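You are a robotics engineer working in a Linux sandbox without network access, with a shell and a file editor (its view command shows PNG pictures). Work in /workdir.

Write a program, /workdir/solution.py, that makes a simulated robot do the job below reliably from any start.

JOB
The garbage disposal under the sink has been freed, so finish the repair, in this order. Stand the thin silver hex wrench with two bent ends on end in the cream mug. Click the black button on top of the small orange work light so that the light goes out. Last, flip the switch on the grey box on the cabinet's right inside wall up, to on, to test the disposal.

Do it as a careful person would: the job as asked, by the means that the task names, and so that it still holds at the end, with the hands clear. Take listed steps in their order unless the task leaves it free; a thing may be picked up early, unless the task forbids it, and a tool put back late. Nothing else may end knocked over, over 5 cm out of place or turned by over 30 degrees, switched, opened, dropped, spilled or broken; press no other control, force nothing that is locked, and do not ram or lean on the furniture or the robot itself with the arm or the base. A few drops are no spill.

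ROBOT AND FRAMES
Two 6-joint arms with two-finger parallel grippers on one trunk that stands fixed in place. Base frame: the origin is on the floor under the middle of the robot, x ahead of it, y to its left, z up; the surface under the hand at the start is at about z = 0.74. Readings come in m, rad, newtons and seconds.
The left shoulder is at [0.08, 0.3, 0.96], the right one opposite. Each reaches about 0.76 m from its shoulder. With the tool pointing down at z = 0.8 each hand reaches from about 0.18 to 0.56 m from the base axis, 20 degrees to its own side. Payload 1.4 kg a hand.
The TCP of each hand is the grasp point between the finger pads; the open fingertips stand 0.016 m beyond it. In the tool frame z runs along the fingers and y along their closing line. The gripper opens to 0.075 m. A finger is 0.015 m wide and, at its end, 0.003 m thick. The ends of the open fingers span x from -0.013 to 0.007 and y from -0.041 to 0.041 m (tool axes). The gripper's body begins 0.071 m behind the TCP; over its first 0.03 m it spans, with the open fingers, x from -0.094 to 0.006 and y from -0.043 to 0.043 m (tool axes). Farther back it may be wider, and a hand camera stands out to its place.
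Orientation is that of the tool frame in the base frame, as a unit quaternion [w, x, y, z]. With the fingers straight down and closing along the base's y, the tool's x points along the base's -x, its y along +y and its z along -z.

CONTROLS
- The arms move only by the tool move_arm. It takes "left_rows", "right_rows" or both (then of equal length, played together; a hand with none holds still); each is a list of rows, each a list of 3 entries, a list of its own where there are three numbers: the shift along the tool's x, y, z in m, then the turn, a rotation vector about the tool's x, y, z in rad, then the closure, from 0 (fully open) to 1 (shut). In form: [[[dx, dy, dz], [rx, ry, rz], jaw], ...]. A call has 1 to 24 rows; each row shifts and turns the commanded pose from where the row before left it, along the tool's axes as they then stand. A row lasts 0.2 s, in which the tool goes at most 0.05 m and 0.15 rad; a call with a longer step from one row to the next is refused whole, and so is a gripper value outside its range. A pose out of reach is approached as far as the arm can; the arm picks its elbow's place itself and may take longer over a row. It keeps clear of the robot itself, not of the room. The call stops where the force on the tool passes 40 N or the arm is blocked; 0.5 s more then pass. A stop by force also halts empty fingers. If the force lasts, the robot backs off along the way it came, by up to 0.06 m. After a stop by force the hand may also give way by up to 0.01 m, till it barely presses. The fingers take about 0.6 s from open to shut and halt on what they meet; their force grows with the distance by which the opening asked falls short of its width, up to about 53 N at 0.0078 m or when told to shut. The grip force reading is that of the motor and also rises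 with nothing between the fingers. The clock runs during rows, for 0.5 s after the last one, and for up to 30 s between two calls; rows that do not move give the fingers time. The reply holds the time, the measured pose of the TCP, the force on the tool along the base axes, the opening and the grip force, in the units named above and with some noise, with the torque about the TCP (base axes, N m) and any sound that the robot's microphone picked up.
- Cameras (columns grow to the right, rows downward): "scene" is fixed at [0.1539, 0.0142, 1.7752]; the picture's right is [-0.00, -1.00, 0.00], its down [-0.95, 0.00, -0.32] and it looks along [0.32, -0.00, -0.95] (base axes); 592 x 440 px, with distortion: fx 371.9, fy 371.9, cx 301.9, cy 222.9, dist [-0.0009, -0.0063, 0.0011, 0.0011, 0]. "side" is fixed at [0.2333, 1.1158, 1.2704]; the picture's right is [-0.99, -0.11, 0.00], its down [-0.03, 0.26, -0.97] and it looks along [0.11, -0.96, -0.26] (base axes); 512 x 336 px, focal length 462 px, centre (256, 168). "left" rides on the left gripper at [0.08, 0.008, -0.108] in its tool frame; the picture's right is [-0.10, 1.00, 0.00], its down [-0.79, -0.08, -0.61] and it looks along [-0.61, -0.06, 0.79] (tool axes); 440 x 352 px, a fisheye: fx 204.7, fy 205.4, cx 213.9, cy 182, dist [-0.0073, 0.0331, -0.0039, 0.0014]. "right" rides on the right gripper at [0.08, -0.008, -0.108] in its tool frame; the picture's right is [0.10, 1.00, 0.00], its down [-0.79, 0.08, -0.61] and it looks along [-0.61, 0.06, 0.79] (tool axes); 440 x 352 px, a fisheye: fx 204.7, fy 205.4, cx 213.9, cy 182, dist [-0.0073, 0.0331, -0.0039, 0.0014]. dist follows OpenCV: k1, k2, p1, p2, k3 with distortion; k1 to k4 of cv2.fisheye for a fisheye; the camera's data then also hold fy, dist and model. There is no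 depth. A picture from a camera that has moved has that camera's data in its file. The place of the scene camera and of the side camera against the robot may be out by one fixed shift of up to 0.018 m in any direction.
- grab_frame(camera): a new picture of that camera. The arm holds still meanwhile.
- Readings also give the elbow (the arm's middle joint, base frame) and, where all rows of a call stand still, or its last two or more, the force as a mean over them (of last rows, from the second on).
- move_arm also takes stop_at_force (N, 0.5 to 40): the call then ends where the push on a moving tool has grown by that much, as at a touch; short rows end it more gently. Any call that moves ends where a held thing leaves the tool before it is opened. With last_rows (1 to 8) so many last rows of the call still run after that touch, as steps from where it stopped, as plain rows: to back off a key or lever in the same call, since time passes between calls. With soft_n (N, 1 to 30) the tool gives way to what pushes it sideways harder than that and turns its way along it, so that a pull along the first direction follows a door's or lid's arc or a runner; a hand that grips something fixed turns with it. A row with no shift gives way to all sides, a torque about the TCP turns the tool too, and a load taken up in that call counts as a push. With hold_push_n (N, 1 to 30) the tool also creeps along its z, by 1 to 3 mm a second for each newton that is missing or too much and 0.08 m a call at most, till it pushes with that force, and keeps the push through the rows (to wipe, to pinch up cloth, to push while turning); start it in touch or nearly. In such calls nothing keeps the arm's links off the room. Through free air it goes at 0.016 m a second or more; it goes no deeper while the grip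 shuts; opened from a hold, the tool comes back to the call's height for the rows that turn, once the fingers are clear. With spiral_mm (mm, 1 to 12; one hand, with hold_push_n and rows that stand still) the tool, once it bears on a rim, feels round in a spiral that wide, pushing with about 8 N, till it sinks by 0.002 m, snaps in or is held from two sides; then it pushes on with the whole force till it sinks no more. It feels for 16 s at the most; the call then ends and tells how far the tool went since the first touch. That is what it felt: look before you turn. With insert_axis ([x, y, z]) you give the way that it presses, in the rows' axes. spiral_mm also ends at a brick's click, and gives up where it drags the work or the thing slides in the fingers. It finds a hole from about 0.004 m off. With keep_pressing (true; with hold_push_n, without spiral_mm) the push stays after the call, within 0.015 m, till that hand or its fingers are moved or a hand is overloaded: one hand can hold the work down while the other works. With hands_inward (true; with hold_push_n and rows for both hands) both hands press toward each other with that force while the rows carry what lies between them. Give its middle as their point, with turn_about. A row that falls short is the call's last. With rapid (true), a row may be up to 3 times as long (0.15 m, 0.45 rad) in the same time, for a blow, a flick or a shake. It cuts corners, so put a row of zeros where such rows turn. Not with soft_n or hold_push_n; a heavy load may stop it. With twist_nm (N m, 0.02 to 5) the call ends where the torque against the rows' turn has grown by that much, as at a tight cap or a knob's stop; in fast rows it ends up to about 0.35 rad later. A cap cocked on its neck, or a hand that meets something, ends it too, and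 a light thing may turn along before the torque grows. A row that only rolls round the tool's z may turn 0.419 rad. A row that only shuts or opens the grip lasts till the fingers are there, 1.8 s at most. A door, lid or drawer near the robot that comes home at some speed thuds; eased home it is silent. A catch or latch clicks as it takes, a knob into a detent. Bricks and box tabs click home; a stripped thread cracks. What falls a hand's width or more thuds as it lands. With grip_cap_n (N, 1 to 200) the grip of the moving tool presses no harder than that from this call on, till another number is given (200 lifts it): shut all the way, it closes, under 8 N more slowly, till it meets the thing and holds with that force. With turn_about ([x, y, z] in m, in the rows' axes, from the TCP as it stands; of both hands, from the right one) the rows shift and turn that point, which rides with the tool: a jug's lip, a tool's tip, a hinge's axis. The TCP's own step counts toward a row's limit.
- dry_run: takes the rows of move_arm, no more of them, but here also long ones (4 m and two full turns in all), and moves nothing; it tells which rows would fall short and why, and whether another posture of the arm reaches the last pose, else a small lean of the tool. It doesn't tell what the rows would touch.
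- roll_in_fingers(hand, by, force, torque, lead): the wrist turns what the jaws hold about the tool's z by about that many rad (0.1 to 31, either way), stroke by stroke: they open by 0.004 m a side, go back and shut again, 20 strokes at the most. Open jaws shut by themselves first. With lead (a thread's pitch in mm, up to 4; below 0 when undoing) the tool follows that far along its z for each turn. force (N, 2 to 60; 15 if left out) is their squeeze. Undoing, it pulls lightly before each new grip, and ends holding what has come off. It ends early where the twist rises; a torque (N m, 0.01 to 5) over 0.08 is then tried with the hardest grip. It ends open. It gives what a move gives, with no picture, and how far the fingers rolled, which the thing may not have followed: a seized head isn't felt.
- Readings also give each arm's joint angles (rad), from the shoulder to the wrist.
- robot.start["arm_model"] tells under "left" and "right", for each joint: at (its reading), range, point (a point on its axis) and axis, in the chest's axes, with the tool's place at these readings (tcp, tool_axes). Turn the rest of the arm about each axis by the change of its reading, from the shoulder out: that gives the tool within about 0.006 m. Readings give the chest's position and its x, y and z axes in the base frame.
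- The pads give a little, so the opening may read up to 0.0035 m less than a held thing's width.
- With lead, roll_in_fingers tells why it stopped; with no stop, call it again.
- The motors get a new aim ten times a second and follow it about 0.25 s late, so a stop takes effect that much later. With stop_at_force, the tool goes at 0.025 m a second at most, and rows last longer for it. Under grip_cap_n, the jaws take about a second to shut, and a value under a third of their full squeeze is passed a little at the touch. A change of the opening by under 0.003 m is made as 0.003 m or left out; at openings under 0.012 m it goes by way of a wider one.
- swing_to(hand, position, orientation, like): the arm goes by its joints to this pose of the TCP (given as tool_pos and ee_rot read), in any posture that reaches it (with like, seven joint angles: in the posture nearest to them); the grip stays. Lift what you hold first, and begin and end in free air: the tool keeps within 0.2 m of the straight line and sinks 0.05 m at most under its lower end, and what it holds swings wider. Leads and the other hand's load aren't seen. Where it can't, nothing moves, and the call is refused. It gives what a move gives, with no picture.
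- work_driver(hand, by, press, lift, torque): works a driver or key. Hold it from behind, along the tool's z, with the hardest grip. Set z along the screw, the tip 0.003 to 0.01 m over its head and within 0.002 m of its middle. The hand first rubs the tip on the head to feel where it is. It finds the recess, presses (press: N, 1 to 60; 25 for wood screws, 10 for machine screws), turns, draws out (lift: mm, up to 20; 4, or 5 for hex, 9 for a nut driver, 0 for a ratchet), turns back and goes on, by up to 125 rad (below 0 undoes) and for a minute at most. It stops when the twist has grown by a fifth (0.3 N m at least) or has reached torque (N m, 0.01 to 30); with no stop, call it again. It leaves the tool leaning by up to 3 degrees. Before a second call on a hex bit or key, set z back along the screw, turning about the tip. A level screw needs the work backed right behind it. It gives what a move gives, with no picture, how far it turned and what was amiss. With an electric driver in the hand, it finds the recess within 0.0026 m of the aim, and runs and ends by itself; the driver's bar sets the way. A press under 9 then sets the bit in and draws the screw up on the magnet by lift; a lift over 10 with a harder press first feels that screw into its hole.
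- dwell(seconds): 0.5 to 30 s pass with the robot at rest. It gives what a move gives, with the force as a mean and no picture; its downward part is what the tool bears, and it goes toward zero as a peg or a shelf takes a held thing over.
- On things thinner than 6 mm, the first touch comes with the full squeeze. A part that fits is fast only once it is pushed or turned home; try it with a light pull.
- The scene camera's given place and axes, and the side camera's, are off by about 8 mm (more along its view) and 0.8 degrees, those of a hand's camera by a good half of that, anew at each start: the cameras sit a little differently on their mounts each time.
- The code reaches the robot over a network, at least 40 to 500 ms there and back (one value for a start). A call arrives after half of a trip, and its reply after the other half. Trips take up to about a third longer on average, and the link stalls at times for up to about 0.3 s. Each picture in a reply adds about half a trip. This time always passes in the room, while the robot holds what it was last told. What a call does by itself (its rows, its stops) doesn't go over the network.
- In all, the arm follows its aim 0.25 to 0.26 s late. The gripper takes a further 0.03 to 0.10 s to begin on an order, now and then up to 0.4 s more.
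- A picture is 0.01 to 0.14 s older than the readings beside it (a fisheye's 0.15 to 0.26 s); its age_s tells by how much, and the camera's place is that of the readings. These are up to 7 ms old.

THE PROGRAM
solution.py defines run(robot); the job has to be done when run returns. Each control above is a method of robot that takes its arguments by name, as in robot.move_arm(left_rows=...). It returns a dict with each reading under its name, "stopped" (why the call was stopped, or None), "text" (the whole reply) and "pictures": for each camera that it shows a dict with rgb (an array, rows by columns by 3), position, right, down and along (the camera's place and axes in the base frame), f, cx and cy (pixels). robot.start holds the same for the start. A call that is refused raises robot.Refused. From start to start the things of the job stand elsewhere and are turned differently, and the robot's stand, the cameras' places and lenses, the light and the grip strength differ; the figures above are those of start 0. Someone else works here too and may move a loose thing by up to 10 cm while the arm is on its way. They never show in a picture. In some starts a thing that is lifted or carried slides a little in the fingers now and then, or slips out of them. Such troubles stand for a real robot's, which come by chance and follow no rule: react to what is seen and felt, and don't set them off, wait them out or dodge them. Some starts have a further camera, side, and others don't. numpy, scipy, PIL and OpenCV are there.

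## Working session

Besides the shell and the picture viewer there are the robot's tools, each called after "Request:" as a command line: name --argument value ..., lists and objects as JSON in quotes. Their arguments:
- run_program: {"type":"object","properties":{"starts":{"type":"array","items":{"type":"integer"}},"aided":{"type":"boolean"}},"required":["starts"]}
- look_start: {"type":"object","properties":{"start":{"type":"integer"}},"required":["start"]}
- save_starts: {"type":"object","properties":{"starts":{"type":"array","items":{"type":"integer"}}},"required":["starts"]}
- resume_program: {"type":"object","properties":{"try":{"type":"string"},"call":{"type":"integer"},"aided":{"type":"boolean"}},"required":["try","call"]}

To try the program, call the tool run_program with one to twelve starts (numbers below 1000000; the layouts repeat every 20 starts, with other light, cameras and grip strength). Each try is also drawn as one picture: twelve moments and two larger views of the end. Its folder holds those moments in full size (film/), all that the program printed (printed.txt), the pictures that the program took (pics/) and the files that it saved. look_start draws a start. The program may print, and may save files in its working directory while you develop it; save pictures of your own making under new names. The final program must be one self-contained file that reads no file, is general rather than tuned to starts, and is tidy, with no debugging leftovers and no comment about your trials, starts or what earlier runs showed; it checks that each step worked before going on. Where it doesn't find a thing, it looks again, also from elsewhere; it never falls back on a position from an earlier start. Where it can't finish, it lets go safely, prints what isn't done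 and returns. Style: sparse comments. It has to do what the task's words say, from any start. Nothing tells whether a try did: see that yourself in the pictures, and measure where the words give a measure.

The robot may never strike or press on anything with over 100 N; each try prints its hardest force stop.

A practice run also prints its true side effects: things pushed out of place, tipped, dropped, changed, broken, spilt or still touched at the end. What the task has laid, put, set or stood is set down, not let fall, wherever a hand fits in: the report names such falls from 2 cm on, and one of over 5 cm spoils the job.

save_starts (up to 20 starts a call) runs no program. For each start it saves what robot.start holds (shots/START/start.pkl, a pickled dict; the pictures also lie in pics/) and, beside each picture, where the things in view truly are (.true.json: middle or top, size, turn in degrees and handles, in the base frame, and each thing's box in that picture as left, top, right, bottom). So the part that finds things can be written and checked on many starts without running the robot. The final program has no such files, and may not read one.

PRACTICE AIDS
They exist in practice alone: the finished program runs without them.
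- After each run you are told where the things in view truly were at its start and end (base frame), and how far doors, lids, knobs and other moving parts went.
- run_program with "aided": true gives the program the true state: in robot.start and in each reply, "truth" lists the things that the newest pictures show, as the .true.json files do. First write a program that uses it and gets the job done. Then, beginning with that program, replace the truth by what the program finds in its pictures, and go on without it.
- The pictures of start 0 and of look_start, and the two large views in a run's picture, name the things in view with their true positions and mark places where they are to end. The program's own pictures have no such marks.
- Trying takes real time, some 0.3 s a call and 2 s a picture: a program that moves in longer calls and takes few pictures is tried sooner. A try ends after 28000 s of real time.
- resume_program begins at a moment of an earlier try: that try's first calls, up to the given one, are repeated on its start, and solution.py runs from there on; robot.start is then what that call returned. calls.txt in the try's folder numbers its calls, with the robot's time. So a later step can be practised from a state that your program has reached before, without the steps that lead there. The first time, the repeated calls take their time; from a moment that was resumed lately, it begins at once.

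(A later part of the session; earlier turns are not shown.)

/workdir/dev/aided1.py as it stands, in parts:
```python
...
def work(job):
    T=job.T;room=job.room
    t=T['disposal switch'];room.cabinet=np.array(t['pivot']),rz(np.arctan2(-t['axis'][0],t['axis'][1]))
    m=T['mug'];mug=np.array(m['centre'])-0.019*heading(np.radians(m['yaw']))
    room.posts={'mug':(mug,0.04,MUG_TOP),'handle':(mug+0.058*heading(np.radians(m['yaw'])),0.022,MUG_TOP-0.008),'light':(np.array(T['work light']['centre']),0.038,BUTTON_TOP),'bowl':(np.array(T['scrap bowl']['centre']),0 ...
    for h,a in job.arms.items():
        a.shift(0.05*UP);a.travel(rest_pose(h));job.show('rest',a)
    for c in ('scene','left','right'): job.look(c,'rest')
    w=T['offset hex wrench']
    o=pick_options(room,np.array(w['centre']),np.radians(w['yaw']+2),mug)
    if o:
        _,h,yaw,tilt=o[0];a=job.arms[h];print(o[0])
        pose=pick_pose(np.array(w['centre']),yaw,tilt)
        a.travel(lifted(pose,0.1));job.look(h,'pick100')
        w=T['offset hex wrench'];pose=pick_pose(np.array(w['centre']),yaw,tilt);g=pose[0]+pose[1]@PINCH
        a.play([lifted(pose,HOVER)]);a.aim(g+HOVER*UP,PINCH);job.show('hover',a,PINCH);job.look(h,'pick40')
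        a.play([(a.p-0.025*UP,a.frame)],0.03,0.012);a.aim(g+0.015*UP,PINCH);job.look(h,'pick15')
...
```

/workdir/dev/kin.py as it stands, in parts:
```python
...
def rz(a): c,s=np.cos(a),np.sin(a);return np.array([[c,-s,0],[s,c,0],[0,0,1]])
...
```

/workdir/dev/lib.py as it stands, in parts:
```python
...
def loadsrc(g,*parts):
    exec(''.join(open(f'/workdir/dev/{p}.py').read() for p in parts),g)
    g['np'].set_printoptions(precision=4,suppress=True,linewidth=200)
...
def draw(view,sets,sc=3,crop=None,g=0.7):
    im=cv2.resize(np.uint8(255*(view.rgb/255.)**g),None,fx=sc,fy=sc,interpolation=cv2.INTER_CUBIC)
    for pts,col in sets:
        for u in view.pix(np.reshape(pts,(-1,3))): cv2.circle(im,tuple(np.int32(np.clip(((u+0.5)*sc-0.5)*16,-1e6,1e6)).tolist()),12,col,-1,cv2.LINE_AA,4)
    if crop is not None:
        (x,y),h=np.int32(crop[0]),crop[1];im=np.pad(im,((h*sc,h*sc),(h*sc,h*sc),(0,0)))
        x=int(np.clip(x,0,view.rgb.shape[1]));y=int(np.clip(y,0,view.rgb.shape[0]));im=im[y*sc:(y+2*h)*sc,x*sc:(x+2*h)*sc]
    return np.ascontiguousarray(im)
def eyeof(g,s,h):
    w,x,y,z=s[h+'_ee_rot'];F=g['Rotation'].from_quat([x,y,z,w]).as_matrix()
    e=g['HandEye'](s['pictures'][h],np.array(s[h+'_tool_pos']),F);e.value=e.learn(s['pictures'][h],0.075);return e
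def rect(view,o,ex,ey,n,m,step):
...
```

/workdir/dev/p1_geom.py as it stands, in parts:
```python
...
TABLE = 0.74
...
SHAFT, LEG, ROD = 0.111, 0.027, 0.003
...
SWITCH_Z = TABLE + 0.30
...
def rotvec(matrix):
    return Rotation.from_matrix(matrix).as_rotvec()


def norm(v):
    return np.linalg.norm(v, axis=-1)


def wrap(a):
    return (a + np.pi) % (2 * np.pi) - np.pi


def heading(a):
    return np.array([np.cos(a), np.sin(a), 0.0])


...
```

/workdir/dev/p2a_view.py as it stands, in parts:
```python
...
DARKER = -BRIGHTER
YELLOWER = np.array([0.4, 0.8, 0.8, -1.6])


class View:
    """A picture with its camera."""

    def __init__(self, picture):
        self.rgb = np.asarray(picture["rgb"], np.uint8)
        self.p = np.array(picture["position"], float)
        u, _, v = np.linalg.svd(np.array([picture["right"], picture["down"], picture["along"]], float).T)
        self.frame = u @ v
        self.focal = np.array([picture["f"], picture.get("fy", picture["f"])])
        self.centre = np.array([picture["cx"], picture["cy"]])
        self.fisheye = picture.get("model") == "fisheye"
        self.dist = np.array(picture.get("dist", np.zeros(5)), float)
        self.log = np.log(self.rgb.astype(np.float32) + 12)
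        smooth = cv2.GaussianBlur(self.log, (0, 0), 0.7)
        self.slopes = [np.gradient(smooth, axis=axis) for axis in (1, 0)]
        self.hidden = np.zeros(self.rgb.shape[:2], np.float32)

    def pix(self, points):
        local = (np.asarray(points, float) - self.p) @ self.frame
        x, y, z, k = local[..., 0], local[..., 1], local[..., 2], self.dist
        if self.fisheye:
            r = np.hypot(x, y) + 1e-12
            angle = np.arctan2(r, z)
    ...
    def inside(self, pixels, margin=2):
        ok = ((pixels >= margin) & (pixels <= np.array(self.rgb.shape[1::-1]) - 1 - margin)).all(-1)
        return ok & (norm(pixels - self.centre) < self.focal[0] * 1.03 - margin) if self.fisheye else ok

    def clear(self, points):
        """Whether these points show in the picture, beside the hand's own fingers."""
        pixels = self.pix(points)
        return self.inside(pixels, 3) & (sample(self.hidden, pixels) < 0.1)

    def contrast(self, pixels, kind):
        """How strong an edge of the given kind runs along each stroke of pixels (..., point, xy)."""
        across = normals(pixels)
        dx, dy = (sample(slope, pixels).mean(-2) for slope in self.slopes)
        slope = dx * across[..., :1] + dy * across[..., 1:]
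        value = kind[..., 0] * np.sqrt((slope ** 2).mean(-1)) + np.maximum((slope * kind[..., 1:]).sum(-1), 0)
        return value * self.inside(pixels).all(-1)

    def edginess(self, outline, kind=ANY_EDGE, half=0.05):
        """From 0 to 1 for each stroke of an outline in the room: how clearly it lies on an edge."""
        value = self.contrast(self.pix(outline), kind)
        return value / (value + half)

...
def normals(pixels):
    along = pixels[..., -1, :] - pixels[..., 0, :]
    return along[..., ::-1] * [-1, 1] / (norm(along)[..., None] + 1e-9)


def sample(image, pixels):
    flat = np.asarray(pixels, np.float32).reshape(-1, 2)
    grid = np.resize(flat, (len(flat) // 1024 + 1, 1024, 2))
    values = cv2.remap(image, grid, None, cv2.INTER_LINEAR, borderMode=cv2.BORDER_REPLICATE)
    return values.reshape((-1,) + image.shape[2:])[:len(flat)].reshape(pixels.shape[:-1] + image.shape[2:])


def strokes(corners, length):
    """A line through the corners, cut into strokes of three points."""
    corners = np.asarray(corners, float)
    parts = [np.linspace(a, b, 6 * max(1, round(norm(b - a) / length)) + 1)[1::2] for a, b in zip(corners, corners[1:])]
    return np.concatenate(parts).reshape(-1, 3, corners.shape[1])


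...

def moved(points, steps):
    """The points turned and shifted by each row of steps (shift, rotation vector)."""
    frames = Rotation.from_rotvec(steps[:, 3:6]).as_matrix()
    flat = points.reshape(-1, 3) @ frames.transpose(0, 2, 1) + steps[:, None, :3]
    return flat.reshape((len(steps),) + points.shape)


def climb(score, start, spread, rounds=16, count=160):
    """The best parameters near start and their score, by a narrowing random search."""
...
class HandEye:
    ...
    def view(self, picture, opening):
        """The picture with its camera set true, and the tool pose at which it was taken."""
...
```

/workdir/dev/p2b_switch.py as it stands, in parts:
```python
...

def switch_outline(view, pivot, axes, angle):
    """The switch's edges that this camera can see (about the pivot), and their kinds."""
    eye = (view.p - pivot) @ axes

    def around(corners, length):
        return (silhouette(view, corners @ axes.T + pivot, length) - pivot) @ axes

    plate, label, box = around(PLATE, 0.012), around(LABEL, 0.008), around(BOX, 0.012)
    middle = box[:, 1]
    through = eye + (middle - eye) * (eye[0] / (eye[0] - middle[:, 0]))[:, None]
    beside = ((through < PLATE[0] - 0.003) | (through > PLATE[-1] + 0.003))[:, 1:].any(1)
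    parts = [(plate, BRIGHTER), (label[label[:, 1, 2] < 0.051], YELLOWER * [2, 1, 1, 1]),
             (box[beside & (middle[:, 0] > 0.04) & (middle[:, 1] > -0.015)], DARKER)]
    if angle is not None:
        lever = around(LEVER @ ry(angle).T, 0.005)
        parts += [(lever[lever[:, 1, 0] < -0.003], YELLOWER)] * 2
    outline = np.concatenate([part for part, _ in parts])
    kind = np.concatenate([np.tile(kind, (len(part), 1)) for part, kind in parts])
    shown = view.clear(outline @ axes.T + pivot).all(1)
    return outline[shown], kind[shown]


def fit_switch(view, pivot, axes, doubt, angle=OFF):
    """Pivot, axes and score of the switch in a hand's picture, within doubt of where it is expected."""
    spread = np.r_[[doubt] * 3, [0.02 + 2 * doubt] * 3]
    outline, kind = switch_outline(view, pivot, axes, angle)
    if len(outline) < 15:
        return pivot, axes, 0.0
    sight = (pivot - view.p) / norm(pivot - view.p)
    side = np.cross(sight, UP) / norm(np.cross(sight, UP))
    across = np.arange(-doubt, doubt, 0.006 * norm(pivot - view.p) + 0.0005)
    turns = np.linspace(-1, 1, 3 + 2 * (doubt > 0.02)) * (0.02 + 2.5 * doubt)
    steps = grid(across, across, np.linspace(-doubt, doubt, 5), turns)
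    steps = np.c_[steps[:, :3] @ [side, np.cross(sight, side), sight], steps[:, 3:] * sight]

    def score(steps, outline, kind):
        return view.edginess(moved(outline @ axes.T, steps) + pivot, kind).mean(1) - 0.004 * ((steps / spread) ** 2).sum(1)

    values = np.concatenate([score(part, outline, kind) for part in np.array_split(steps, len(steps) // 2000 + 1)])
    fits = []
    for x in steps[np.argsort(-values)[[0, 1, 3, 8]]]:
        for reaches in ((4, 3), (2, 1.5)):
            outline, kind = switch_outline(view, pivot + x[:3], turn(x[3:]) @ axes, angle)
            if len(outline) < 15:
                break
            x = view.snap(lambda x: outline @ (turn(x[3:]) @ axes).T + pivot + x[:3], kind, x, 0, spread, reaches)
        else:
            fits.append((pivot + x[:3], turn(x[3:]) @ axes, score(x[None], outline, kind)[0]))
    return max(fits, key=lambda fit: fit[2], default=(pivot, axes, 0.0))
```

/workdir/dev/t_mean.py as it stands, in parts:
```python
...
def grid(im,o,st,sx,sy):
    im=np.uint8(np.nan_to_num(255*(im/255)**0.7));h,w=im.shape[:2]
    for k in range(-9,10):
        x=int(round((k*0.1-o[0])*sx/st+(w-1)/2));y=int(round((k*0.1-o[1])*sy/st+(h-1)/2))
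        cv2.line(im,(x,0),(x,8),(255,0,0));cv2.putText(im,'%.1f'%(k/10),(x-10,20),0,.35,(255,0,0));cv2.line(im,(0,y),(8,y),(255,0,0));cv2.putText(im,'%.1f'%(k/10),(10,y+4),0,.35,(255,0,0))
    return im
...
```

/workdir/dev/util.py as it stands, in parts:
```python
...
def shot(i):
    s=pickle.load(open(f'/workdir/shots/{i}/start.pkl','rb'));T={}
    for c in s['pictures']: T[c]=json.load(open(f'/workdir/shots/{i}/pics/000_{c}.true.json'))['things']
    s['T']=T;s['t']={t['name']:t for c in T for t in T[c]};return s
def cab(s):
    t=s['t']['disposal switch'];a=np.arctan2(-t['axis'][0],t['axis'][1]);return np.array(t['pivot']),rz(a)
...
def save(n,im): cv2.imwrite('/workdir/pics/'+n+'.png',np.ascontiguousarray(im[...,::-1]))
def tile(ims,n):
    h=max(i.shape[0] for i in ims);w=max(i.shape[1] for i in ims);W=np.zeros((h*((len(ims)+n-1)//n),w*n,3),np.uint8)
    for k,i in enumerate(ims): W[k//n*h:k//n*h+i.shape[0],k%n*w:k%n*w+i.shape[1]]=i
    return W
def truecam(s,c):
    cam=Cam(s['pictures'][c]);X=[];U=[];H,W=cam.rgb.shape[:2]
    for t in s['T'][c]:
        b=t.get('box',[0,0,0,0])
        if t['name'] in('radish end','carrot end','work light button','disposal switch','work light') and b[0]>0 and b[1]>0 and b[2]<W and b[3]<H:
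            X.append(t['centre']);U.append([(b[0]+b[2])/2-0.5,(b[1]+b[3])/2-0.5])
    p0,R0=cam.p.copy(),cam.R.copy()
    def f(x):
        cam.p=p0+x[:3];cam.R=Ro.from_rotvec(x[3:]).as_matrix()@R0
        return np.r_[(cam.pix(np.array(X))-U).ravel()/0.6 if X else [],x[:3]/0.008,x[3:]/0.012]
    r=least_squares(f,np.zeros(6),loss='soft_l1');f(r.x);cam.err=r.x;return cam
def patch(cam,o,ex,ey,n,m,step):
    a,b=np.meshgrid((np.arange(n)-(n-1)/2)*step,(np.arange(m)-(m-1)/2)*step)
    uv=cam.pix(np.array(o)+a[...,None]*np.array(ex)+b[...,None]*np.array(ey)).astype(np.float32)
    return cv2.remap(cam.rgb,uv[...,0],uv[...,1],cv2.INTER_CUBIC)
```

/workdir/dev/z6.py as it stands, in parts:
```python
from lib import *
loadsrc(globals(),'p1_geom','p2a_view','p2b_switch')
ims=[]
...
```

View /workdir/pics/o.png

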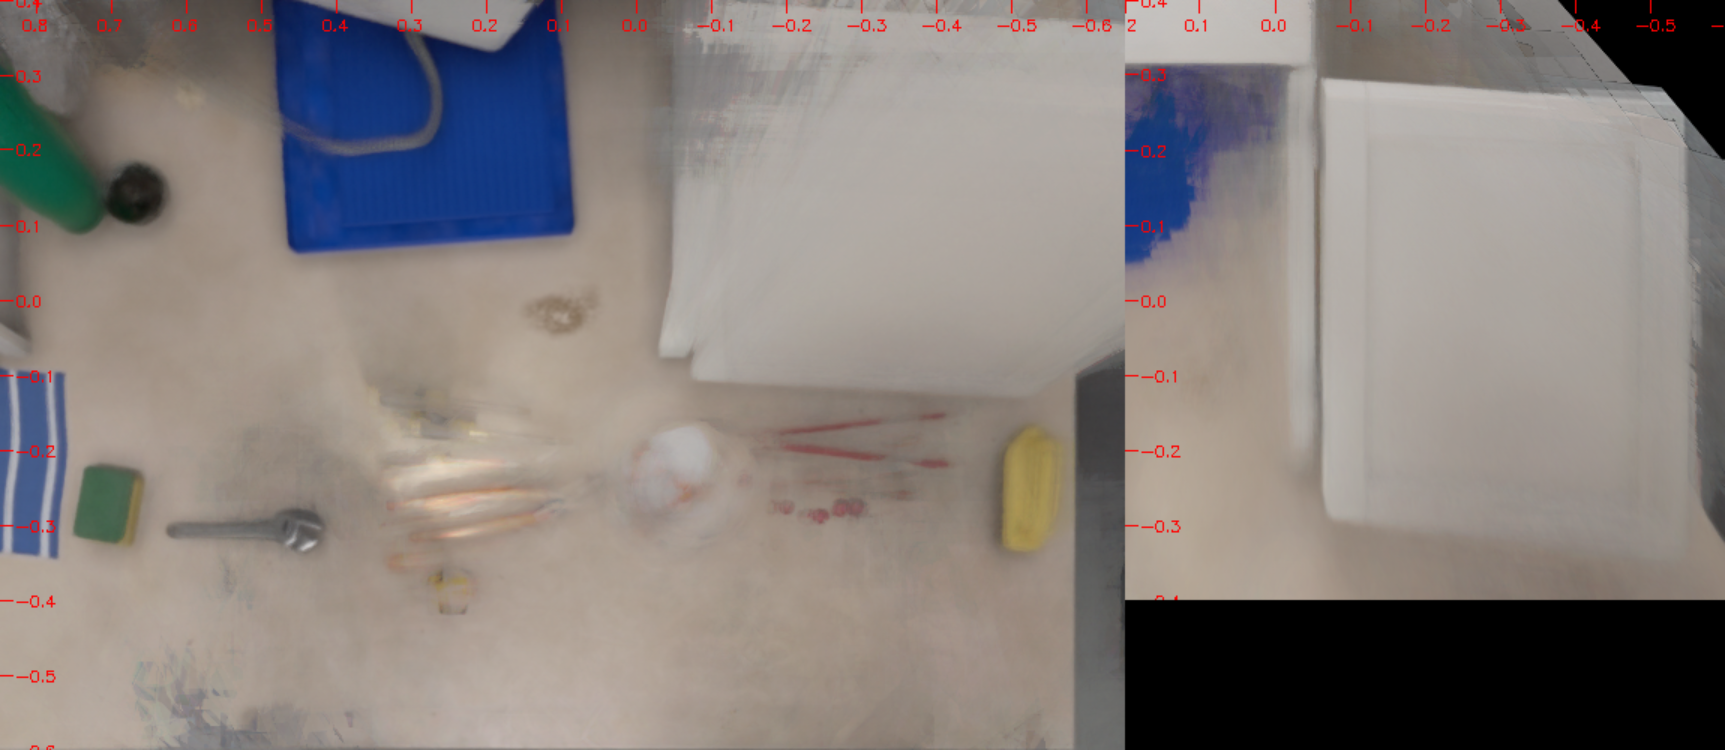

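```bash
cd /workdir/dev && export OMP_NUM_THREADS=1 OPENBLAS_NUM_THREADS=1 && cat > t_crop.py <<'EOF'
from lib import *
from util import patch
from kin import rz
ims=[]
for name,z,st in (('offset hex wrench',0.743,0.0012),('mug',0.835,0.0012),('work light',0.824,0.0008)):
  for i in list(range(24,60)):
    s=shot(i);cam=truecam(s,'scene');t=s['t'].get(name)
    if t is None: continue
    R=rz(np.radians(t['yaw']));c=np.r_[t['centre'][:2],z]
    im=np.uint8(255*(patch(cam,c,R[:,0],-R[:,1],136,110,st)/255)**0.7);cv2.putText(im,str(i),(2,10),0,.35,(255,255,0));ims.append(im)
save('o',tile(ims,12))
EOF
python t_crop.py
```

```text
(no output)
```

View /workdir/pics/o.png

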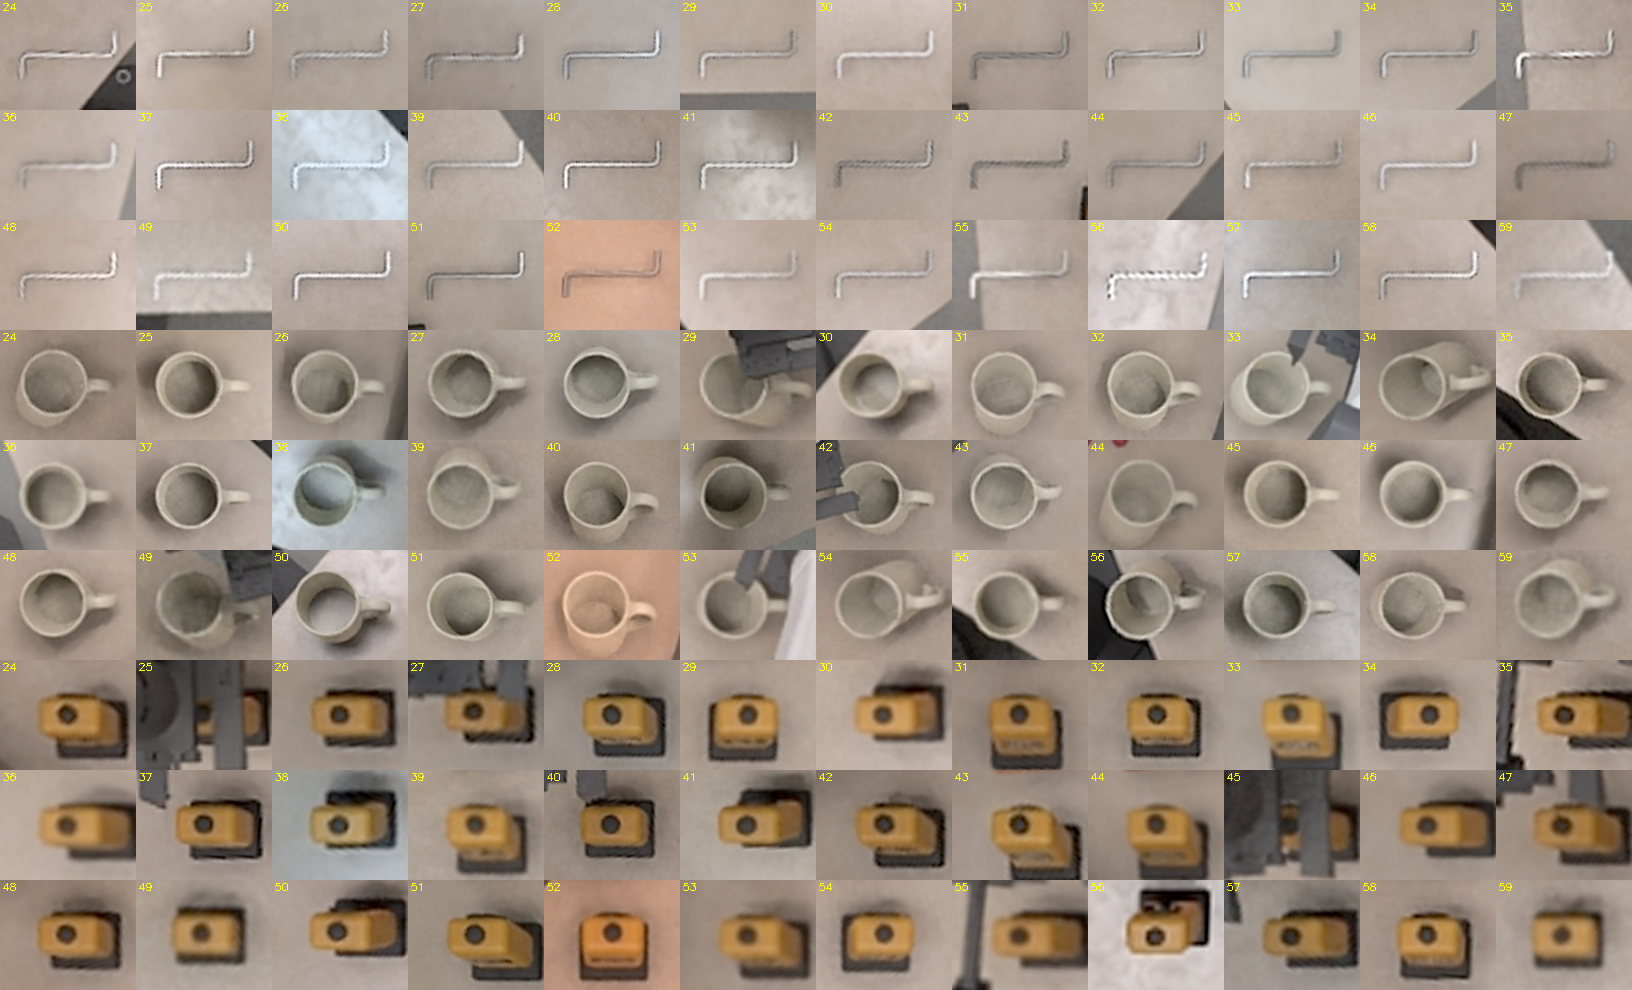

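```bash
cd /workdir/dev && export OMP_NUM_THREADS=1 OPENBLAS_NUM_THREADS=1 && cat > t_lines.py <<'EOF'
from lib import *
loadsrc(globals(),'p1_geom','p2a_view','p2b_switch')
V=[]
for i in range(60):
    s=shot(i);c=truecam(s,'scene');v=View(s['pictures']['scene']);v.p,v.frame=c.p,c.R;V.append((v,)+cab(s))
def slope(v,o):
    px=v.pix(o);ac=normals(px);dx,dy=(sample(s,px).mean(-2) for s in v.slopes);return (dx*ac[...,:1]+dy*ac[...,1:]),v.inside(px).all(-1)
L={'matfront':([0.066,0.455,-0.295],[0.090,0.09,-0.295],(0,2)),'matright':([0.10,0.083,-0.295],[0.3,0.098,-0.295],(1,2)),'matleft':([0.3,0.476,-0.295],[0.075,0.463,-0.295],(1,2)),
'doorfoot':([-0.11,-0.08,-0.29],[-0.13,-0.5,-0.29],(0,2)),'doorhinge':([-0.11,-0.068,0.28],[-0.11,-0.068,-0.28],(0,1)),'doortop':([-0.095,-0.08,0.29],[-0.115,-0.5,0.29],(0,2)),
'doorfar':([-0.125,-0.52,0.28],[-0.125,-0.52,-0.28],(0,1)),'stile':([-0.07,-0.026,0.28],[-0.07,-0.026,-0.29],(0,1)),'apron':([-0.08,0.6,0.3],[-0.08,0.0,0.3],(0,2))}
for n,(a,b,k) in L.items():
    st=strokes([a,b],0.04);t=np.linspace(-1,1,st.size//3).reshape(-1,3,1);E=np.eye(3)[list(k)]
    def out(x): return st+(x[:,:2]@E)[:,None,None]+(x[:,2,None]*E[0])[:,None,None]*t*(a[2]==b[2])
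    def score(x):
        o=out(x);return np.mean([v.edginess(o@ax.T+pv).mean(1) for v,pv,ax in V],0)
    g=grid(np.arange(-.02,.021,.002),np.arange(-.03,.031,.003),[0]);x,val=climb(score,g[score(g).argmax()],[.002,.003,.002],6,60)
    o=out(x[None])[0];S=[slope(v,o@ax.T+pv) for v,pv,ax in V];sl=np.concatenate([s[m] for s,m in S])
    print(n,round(val,2),np.array(a)+x[:2]@E-x[2]*E[0]*(a[2]==b[2]),np.array(b)+x[:2]@E+x[2]*E[0]*(a[2]==b[2]),'slope',np.median(sl,0).round(2),np.percentile(sl.mean(1),[15,85]).round(2),'in',np.mean([m.mean() for s,m in S]).round(2))
EOF
python t_lines.py
```

```text
matfront 0.82 [ 0.0628  0.455  -0.2983] [ 0.0877  0.09   -0.2983] slope [ 0.46  0.24 -0.  ] [0.17 0.28] in 0.99
matright 0.78 [ 0.1     0.0853 -0.2786] [ 0.3     0.0992 -0.2786] slope [0.52 0.32 0.03] [0.14 0.39] in 0.97
matleft 0.64 [ 0.3     0.4748 -0.2741] [ 0.075   0.4583 -0.2741] slope [0.56 0.38 0.07] [0.16 0.45] in 0.78
doorfoot 0.61 [-0.1214 -0.08   -0.2634] [-0.1432 -0.5    -0.2634] slope [-0.07 -0.09 -0.1 ] [-0.12 -0.07] in 0.98
doorhinge 0.7 [-0.1052 -0.0644  0.28  ] [-0.1052 -0.0644 -0.28  ] slope [-0.17 -0.18 -0.19] [-0.33 -0.02] in 0.99
doortop 0.23 [-0.1072 -0.08    0.2914] [-0.1277 -0.5     0.2914] slope [0.18 0.18 0.2 ] [0.06 0.3 ] in 0.32
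doorfar 0.31 [-0.145  -0.5066  0.28  ] [-0.145  -0.5066 -0.28  ] slope [0.18 0.17 0.17] [0.04 0.31] in 0.44
stile 0.61 [-0.0643 -0.0261  0.28  ] [-0.0643 -0.0261 -0.29  ] slope [-0.09 -0.1  -0.1 ] [-0.18 -0.04] in 0.99
apron 0.36 [-0.0947  0.6     0.2955] [-0.0948  0.      0.2955] slope [-0.19 -0.2  -0.19] [-0.41 -0.07] in 0.48
```

```bash
cd /workdir/dev && export OMP_NUM_THREADS=1 OPENBLAS_NUM_THREADS=1 && python - <<'EOF'
s=open('p2a_view.py').read()
s=s.replace('''        smooth = cv2.GaussianBlur(self.log, (0, 0), 0.7)
        self.slopes = [np.gradient(smooth, axis=axis) for axis in (1, 0)]
        self.hidden = np.zeros(self.rgb.shape[:2], np.float32)
''','''        self.hidden = np.zeros(self.rgb.shape[:2], np.float32)
        self.blur(0.7)

    def blur(self, width):
        smooth = cv2.GaussianBlur(self.log, (0, 0), width) * np.float32(np.hypot(width, 0.7))
        self.slopes = [np.gradient(smooth, axis=axis) for axis in (1, 0)]
''')
s=s.replace('''YELLOWER = np.array([0.4, 0.8, 0.8, -1.6])
''','''YELLOWER = np.array([0.4, 0.8, 0.8, -1.6])
REDDER = np.array([0, 0.5, 0, -0.5])

# From the logarithms of red, green and blue to brightness, redness and yellowness.
TONES = np.array([[1 / 3, 1, 0.5], [1 / 3, -1, 0.5], [1 / 3, 0, -1]], np.float32)
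''')
s=s.replace('''    def contrast(self''','''    def tones(self, points):
        return sample(self.log, self.pix(points)) @ TONES

    def table_tone(self, centre, radius):
        """The commonest colour on the table round a place."""
        points = level(centre, radius, radius / 40, TABLE)
        tones = self.tones(points)[self.clear(points)]
        if not len(tones):
            return np.zeros(3, np.float32)
        few = tones[::len(tones) // 200 + 1]
        near = np.exp(-0.5 * (((few[:, None] - tones) / [0.15, 0.025, 0.035]) ** 2).sum(2))
        return np.float32(np.average(tones, 0, near[(near.sum(1) * np.exp(few[:, 0])).argmax()]))

    def contrast(self''')
s=s.replace('''def moved(points''','''def level(centre, radius, step, height, yaw=0.0):
    """A square grid of points on a level plane; rows run along yaw."""
    offsets = np.arange(-round(radius / step), round(radius / step) + 1) * step
    return np.r_[centre[:2], height] + offsets[None, :, None] * heading(yaw) + offsets[:, None, None] * heading(yaw + np.pi / 2)


def ring(radius, count):
    """Strokes round a level circle, with the inside toward their normals when seen from above."""
    angles = -np.arange(3 * count) * 2 * np.pi / (3 * count)
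    return radius * np.c_[np.cos(angles), np.sin(angles), 0 * angles].reshape(count, 3, 3)


def in_parts(score, tries):
    return np.concatenate([score(part) for part in np.array_split(tries, len(tries) // 3000 + 1)])


def peaks(places, values, apart, count):
    """The best few places that lie well apart."""
    found, values = [], values.astype(float)
    while len(found) < count and np.isfinite(values).any():
        found.append(places[values.argmax()])
        values[norm(places[:, :2] - found[-1][:2]) < apart] = -np.inf
    return found


def moved(points''')
open('p2a_view.py','w').write(s)
s=open('p2b_switch.py').read()
s=s.replace('''    values = np.concatenate([score(part, outline, kind) for part in np.array_split(steps, len(steps) // 2000 + 1)])''','''    values = in_parts(lambda part: score(part, outline, kind), steps)''')
s=s.replace('''def switch_outline''','''# Edges that tell where the cabinet stands: the mat on its floor, the foot and hinge side of the door, the stile.
MAT = strokes([[0.25, 0.472, -0.29], [0.063, 0.458, -0.29], [0.088, 0.085, -0.29], [0.25, 0.096, -0.29]], 0.06)
JOINERY = np.concatenate([strokes(line, 0.07) for line in ([[-0.121, -0.07, -0.264], [-0.143, -0.5, -0.264]],
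                                                           [[-0.105, -0.0645, 0.15], [-0.105, -0.0645, -0.26]],
                                                           [[-0.064, -0.026, 0.15], [-0.064, -0.026, -0.29]])])


def find_cabinet(view):
    """Likely places of the switch's pivot with the cabinet's axes, best first."""
    outline = np.concatenate([MAT, JOINERY])
    kind = np.repeat([REDDER, DARKER], [len(MAT), len(JOINERY)], 0)

    def score(tries):
        steps = np.c_[tries[:, :2], np.tile([SWITCH_Z, 0, 0], (len(tries), 1)), tries[:, 2]]
        return view.edginess(moved(outline, steps), kind, 0.08).mean(1)

    view.blur(3.0)
    tries = grid(np.arange(0.45, 1.0, 0.016), np.arange(-0.7, 0.7, 0.016), np.radians(np.arange(-72, 73, 4)))
    starts = peaks(tries, in_parts(score, tries), 0.06, 5)
    view.blur(1.2)
    fits = sorted((climb(score, x, [0.008, 0.008, 0.03], 8) for x in starts), key=lambda fit: -fit[1])
    view.blur(0.7)
    return [(np.r_[x[:2], SWITCH_Z], rz(x[2]), value) for x, value in fits]


def switch_outline''')
open('p2b_switch.py','w').write(s)
EOF
cat > t_cab.py <<'EOF'
from lib import *
loadsrc(globals(),'p1_geom','p2a_view','p2b_switch')
for i in range(int(sys.argv[1]),60,2):
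    s=shot(i);v=View(s['pictures']['scene']);t0=time.time();f=find_cabinet(v);pv,ax=cab(s)
    other=[x[2] for x in f if norm(x[0]-f[0][0])>0.04]
    print(i,((f[0][0]-pv)*1000).round()[:2],np.degrees(rotvec(ax.T@f[0][1])[2]).round(1),round(f[0][2],2),np.round(other[:1],2),round(time.time()-t0,1),end=' | ')
EOF
python t_cab.py 0 > /tmp/a & python t_cab.py 1 >/tmp/b; wait; cat /tmp/a /tmp/b
```

```text
0 [21.  7.] 0.7 0.65 [0.49] 4.0 | 2 [-22.   8.] 1.1 0.59 [0.29] 3.5 | 4 [ -4. -16.] 0.4 0.6 [0.38] 3.5 | 6 [-7. -6.] 0.6 0.66 [0.39] 3.4 | 8 [11. 19.] 1.2 0.65 [0.49] 3.5 | 10 [-2. 21.] 0.9 0.55 [0.31] 3.6 | 12 [ -7. -12.] 0.1 0.6 [0.37] 3.6 | 14 [14.  6.] 0.5 0.66 [0.39] 4.3 | 16 [29. -2.] -0.0 0.56 [0.35] 4.7 | 18 [ 6. -6.] 0.3 0.61 [0.36] 4.3 | 20 [ 10. -20.] 0.1 0.64 [0.4] 5.1 | 22 [  6. -12.] 0.1 0.61 [0.39] 5.5 | 24 [11.  3.] 0.0 0.58 [0.51] 5.5 | 26 [23.  8.] 1.0 0.68 [0.27] 5.7 | 28 [-14.  -7.] 1.0 0.67 [0.4] 5.5 | 30 [-21.  -5.] 0.8 0.64 [0.29] 5.1 | 32 [0. 5.] 0.8 0.66 [0.41] 5.1 | 34 [12. 16.] 1.1 0.69 [0.34] 4.8 | 36 [-2.  4.] 0.0 0.52 [0.4] 5.4 | 38 [-3.  3.] 0.2 0.64 [0.36] 5.0 | 40 [ 8. -6.] 0.0 0.59 [0.37] 4.6 | 42 [-9. -3.] 0.0 0.7 [0.48] 4.6 | 44 [ 7. 14.] 1.6 0.57 [0.45] 4.7 | 46 [22. -3.] 0.5 0.53 [0.31] 4.7 | 48 [-18.   3.] 0.7 0.7 [0.43] 4.0 | 50 [-13.   9.] 0.6 0.42 [0.34] 3.8 | 52 [ 1. -3.] 1.0 0.62 [0.42] 3.9 | 54 [-7. -7.] -0.4 0.66 [0.38] 4.1 | 56 [-5.  8.] 0.8 0.58 [0.4] 3.8 | 58 [25. -4.] 0.5 0.6 [0.38] 4.1 | 1 [10. -2.] -0.2 0.71 [0.36] 4.1 | 3 [-22.  18.] 0.1 0.6 [0.36] 3.6 | 5 [ 8. -7.] 1.1 0.72 [0.49] 3.6 | 7 [-12.  -2.] 1.0 0.66 [0.41] 3.4 | 9 [ 10. -26.] -0.1 0.67 [0.38] 3.6 | 11 [-1. -5.] 0.1 0.65 [0.49] 3.6 | 13 [ 18. -15.] 1.1 0.58 [0.38] 3.9 | 15 [-3. -2.] 0.6 0.67 [0.46] 4.3 | 17 [ 9. 11.] 1.1 0.57 [0.34] 4.1 | 19 [-18.  12.] 0.8 0.67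 [0.4] 4.8 | 21 [14. 19.] 1.1 0.68 [0.4] 5.5 | 23 [17. -5.] 0.3 0.68 [0.4] 5.1 | 25 [12. 16.] 1.2 0.52 [0.3] 5.0 | 27 [18. 17.] 0.8 0.68 [0.41] 4.9 | 29 [17. 14.] -0.1 0.51 [0.37] 5.0 | 31 [11.  1.] -0.3 0.6 [0.47] 4.8 | 33 [-15.  -1.] 1.1 0.67 [0.39] 5.1 | 35 [-16.  22.] 1.3 0.55 [0.37] 4.7 | 37 [13. -4.] 0.3 0.53 [0.26] 5.1 | 39 [-11.  -7.] -0.2 0.54 [0.43] 5.0 | 41 [-9. -5.] 0.2 0.48 [0.3] 4.1 | 43 [ -8. -10.] 0.9 0.67 [0.51] 4.1 | 45 [-21. -10.] 0.7 0.55 [0.36] 4.0 | 47 [15. -9.] -0.1 0.64 [0.29] 4.5 | 49 [-12.  -2.] 1.1 0.66 [0.29] 4.3 | 51 [-21.   7.] -0.2 0.59 [0.36] 4.3 | 53 [-6. -8.] 0.6 0.66 [0.46] 3.7 | 55 [-27.  15.] 1.7 0.58 [0.39] 4.1 | 57 [-13.   8.] 0.2 0.58 [0.33] 4.7 | 59 [-16.   2.] 1.2 0.67 [0.39] 4.0 | 
```

```bash
cd /workdir/dev && export OMP_NUM_THREADS=1 OPENBLAS_NUM_THREADS=1 && cat > p2c_things.py <<'EOF'


# ---------------------------------------------------------------- the things on the table

def shifted(image, dx, dy):
    """The image read at an offset, in cells."""
    return np.roll(image, (-int(round(dy)), -int(round(dx))), (0, 1))


def rod_evidence(tones, unseen, step):
    """From 0 to 1: how much a thin grey rod seems to lie along the rows, on plain ground."""
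    def smooth(image, along, across):
        return cv2.blur(image, (int(along / step) | 1, int(across / step) | 1))

    band = smooth(tones, 0.016, 0)
    flank, off = smooth(band, 0, 0.004), 0.008 / step
    sides = shifted(flank, 0, off), shifted(flank, 0, -off)
    ridge, jump = flank - (sides[0] + sides[1]) / 2, np.abs(sides[0] - sides[1])
    rough = smooth(np.abs(np.gradient(band[..., 0], axis=0)), 0, 0.008) * (0.003 / step)
    beside = (shifted(rough, 0, 0.013 / step) + shifted(rough, 0, -0.013 / step)) / 2
    value = np.maximum(rough - 1.5 * beside - 0.35 * jump[..., 0], 0) + np.maximum(-ridge[..., 2] - 0.7 * ridge[..., 1] - jump[..., 2], 0)
    value *= np.exp(-(np.maximum(np.abs(ridge[..., 1:]).max(2) - 0.2, 0) / 0.1) ** 2)
    return np.where(smooth(unseen, 0.012, 0.012) > 0.2, 0.3, value / (value + 0.05))


def find_wrench(view, near, radius, step, scales=(1.0,)):
    """Middle, yaw, handedness and score of the lying wrench; scales allow for a wrong height of the camera."""
    table, best = view.table_tone(near, min(radius, 0.35)), (near, 0.0, 1, -1.0)
    for angle in np.radians(np.arange(0, 90, 3)):
        points = level(near, radius + 0.07, step, near[2], angle)
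        pixels = view.pix(points)
        tones = sample(view.log, pixels) @ TONES - table
        unseen = np.float32(~view.inside(pixels) | (sample(view.hidden, pixels) > 0.1))
        ground = cv2.blur(np.float32((tones[..., 0] > -0.45) & (norm(tones[..., 1:]) < 0.22) | (unseen > 0)), (int(0.04 / step),) * 2)
        rods = rod_evidence(tones, unseen, step), rod_evidence(cv2.transpose(tones), cv2.transpose(unseen), step).T
        for quarter, (along, across, ground, points) in enumerate([(*rods, ground, points),
                                                                   (rods[1].T[::-1], rods[0].T[::-1], ground.T[::-1], points.swapaxes(0, 1)[::-1])]):
            shaft = [shifted(along, x / step, 0) for x in (-0.04, -0.02, 0, 0.02, 0.04)]
            beyond = shifted(along, 0.077 / step, 0) + shifted(along, -0.077 / step, 0)
            shaft = (np.mean(shaft, 0) + np.min(shaft, 0)) / 2 - 0.2 * beyond
            weight = np.minimum(ground / 0.7, 1) * (norm(points - near) < radius)
            for scale in scales:
                legs = {(a, b): shifted(across, a * scale * SHAFT / 2 / step, b * scale * 0.016 / step) for a in (-1, 1) for b in (-1, 1)}
                for twist in (-1, 1):
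                    pair = legs[1, twist], legs[-1, -twist]
                    value = weight * (0.4 * shaft + 0.2 * (pair[0] + pair[1] + np.minimum(*pair)) - 0.15 * (legs[1, -twist] + legs[-1, twist]))
                    if value.max() > best[3]:
                        middle = view.p + (points.reshape(-1, 3)[value.argmax()] - view.p) / scale
                        best = middle, angle + quarter * np.pi / 2, twist, float(value.max())
    return best
EOF
cat > t_wr.py <<'EOF'
from lib import *
loadsrc(globals(),'p1_geom','p2a_view','p2c_things')
for i in range(int(sys.argv[1]),60,2):
    s=shot(i);v=View(s['pictures']['scene']);c=truecam(s,'scene');v.p,v.frame=c.p,c.R;t0=time.time();w=s['t']['offset hex wrench']
    near=np.array([0.4,0,TABLE+ROD]);m,y,tw,val=find_wrench(v,near,0.45,0.002);t1=time.time()-t0
    e=norm(m-w['centre'])
    cv2.circle(v.hidden,np.int32(v.pix(np.array(w['centre']))).tolist(),int(0.07*v.focal[0]),1,-1);v.log=np.where(v.hidden[...,None]>0,cv2.blur(v.log,(25,25)),v.log)
    o=find_wrench(v,near,0.45,0.002)
    print(i,'OK' if e<0.02 else 'MISS',round(e*1000),np.degrees(wrap(2*(y-np.radians(w['yaw'])))/2).round(),tw,round(val,2),round(o[3],2),end=' | ')
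print(t1)
EOF
python t_wr.py 0 > /tmp/a & python t_wr.py 1 >/tmp/b; wait; cat /tmp/a /tmp/b
```

```text
0 OK 1 1.0 1 0.66 0.45 | 2 OK 1 1.0 1 0.76 0.44 | 4 OK 1 2.0 1 0.73 0.48 | 6 OK 1 1.0 1 0.59 0.46 | 8 OK 1 0.0 1 0.64 0.44 | 10 OK 0 4.0 1 0.67 0.45 | 12 OK 1 0.0 1 0.73 0.54 | 14 OK 1 2.0 1 0.73 0.47 | 16 OK 0 -0.0 1 0.78 0.43 | 18 OK 1 1.0 1 0.79 0.44 | 20 OK 1 1.0 1 0.77 0.47 | 22 OK 1 1.0 1 0.75 0.45 | 24 OK 1 -1.0 1 0.81 0.45 | 26 OK 1 1.0 1 0.72 0.45 | 28 OK 1 0.0 1 0.81 0.46 | 30 OK 1 1.0 1 0.79 0.43 | 32 OK 1 3.0 1 0.78 0.47 | 34 OK 1 2.0 1 0.74 0.46 | 36 OK 2 -0.0 1 0.62 0.41 | 38 OK 1 1.0 1 0.61 0.43 | 40 OK 2 1.0 1 0.85 0.48 | 42 OK 2 1.0 1 0.73 0.48 | 44 OK 1 2.0 1 0.63 0.44 | 46 OK 1 1.0 1 0.79 0.43 | 48 OK 1 0.0 1 0.79 0.48 | 50 OK 3 1.0 1 0.85 0.46 | 52 OK 1 0.0 1 0.67 0.48 | 54 OK 1 2.0 1 0.73 0.44 | 56 OK 2 -0.0 1 0.69 0.48 | 58 OK 3 1.0 1 0.77 0.47 | 5.567342042922974
1 OK 2 2.0 1 0.74 0.45 | 3 OK 1 3.0 1 0.7 0.43 | 5 OK 3 2.0 1 0.7 0.5 | 7 OK 2 1.0 1 0.6 0.47 | 9 OK 1 1.0 1 0.72 0.44 | 11 OK 1 3.0 1 0.66 0.47 | 13 OK 2 3.0 1 0.72 0.53 | 15 OK 1 1.0 1 0.7 0.42 | 17 OK 1 1.0 1 0.77 0.44 | 19 OK 1 2.0 1 0.65 0.45 | 21 OK 1 2.0 1 0.58 0.44 | 23 OK 1 -0.0 1 0.67 0.43 | 25 OK 1 2.0 1 0.77 0.46 | 27 OK 2 1.0 1 0.7 0.44 | 29 OK 2 1.0 1 0.69 0.43 | 31 OK 1 3.0 1 0.7 0.5 | 33 OK 0 0.0 1 0.7 0.46 | 35 OK 2 1.0 1 0.76 0.46 | 37 OK 2 1.0 1 0.83 0.44 | 39 OK 1 2.0 1 0.68 0.46 | 41 OK 1 2.0 1 0.78 0.46 | 43 OK 1 -0.0 1 0.75 0.46 | 45 OK 1 2.0 1 0.72 0.48 | 47 OK 2 1.0 1 0.61 0.44 | 49 OK 2 1.0 1 0.69 0.44 | 51 OK 1 0.0 1 0.77 0.46 | 53 OK 1 3.0 1 0.71 0.46 | 55 OK 1 1.0 1 0.74 0.44 | 57 OK 1 1.0 1 0.8 0.45 | 59 OK 1 2.0 1 0.57 0.44 | 5.238342761993408
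```

```bash
cd /workdir/dev && export OMP_NUM_THREADS=1 OPENBLAS_NUM_THREADS=1 && cat >> p2c_things.py <<'EOF'


def wrench_line(middle, yaw, twist):
    corners = np.array([[-SHAFT / 2, -twist * LEG, 0], [-SHAFT / 2, 0, 0], [SHAFT / 2, 0, 0], [SHAFT / 2, twist * LEG, 0]])
    return middle + corners @ rz(yaw).T
EOF
cat > t_wr2.py <<'EOF'
from lib import *
loadsrc(globals(),'p1_geom','p2a_view','p2c_things')
ims=[]
for i in (12,13,5,31,21,59,6,7,47,38,36,44)[int(sys.argv[1])::2]:
    s=shot(i);v=View(s['pictures']['scene']);c=truecam(s,'scene');v.p,v.frame=c.p,c.R;w=s['t']['offset hex wrench']
    near=np.array([0.4,0,TABLE+ROD]);ims.append(draw(v,[],3,(v.pix(w['centre']),45)))
    cv2.circle(v.hidden,np.int32(v.pix(np.array(w['centre']))).tolist(),int(0.07*v.focal[0]),1,-1);v.log=np.where(v.hidden[...,None]>0,cv2.blur(v.log,(25,25)),v.log)
    o=find_wrench(v,near,0.45,0.002)
    ims.append(draw(v,[(strokes(wrench_line(*o[:3]),0.03),(0,255,0))],3,(v.pix(o[0]),45)))
save('o'+sys.argv[1],tile(ims,6))
EOF
python t_wr2.py 0 & python t_wr2.py 1; wait; python -c "
import cv2,numpy as np
cv2.imwrite('../pics/o.png',np.vstack([cv2.imread('../pics/o%d.png'%k) for k in (0,1)]))"
```

```text
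(no output)
```

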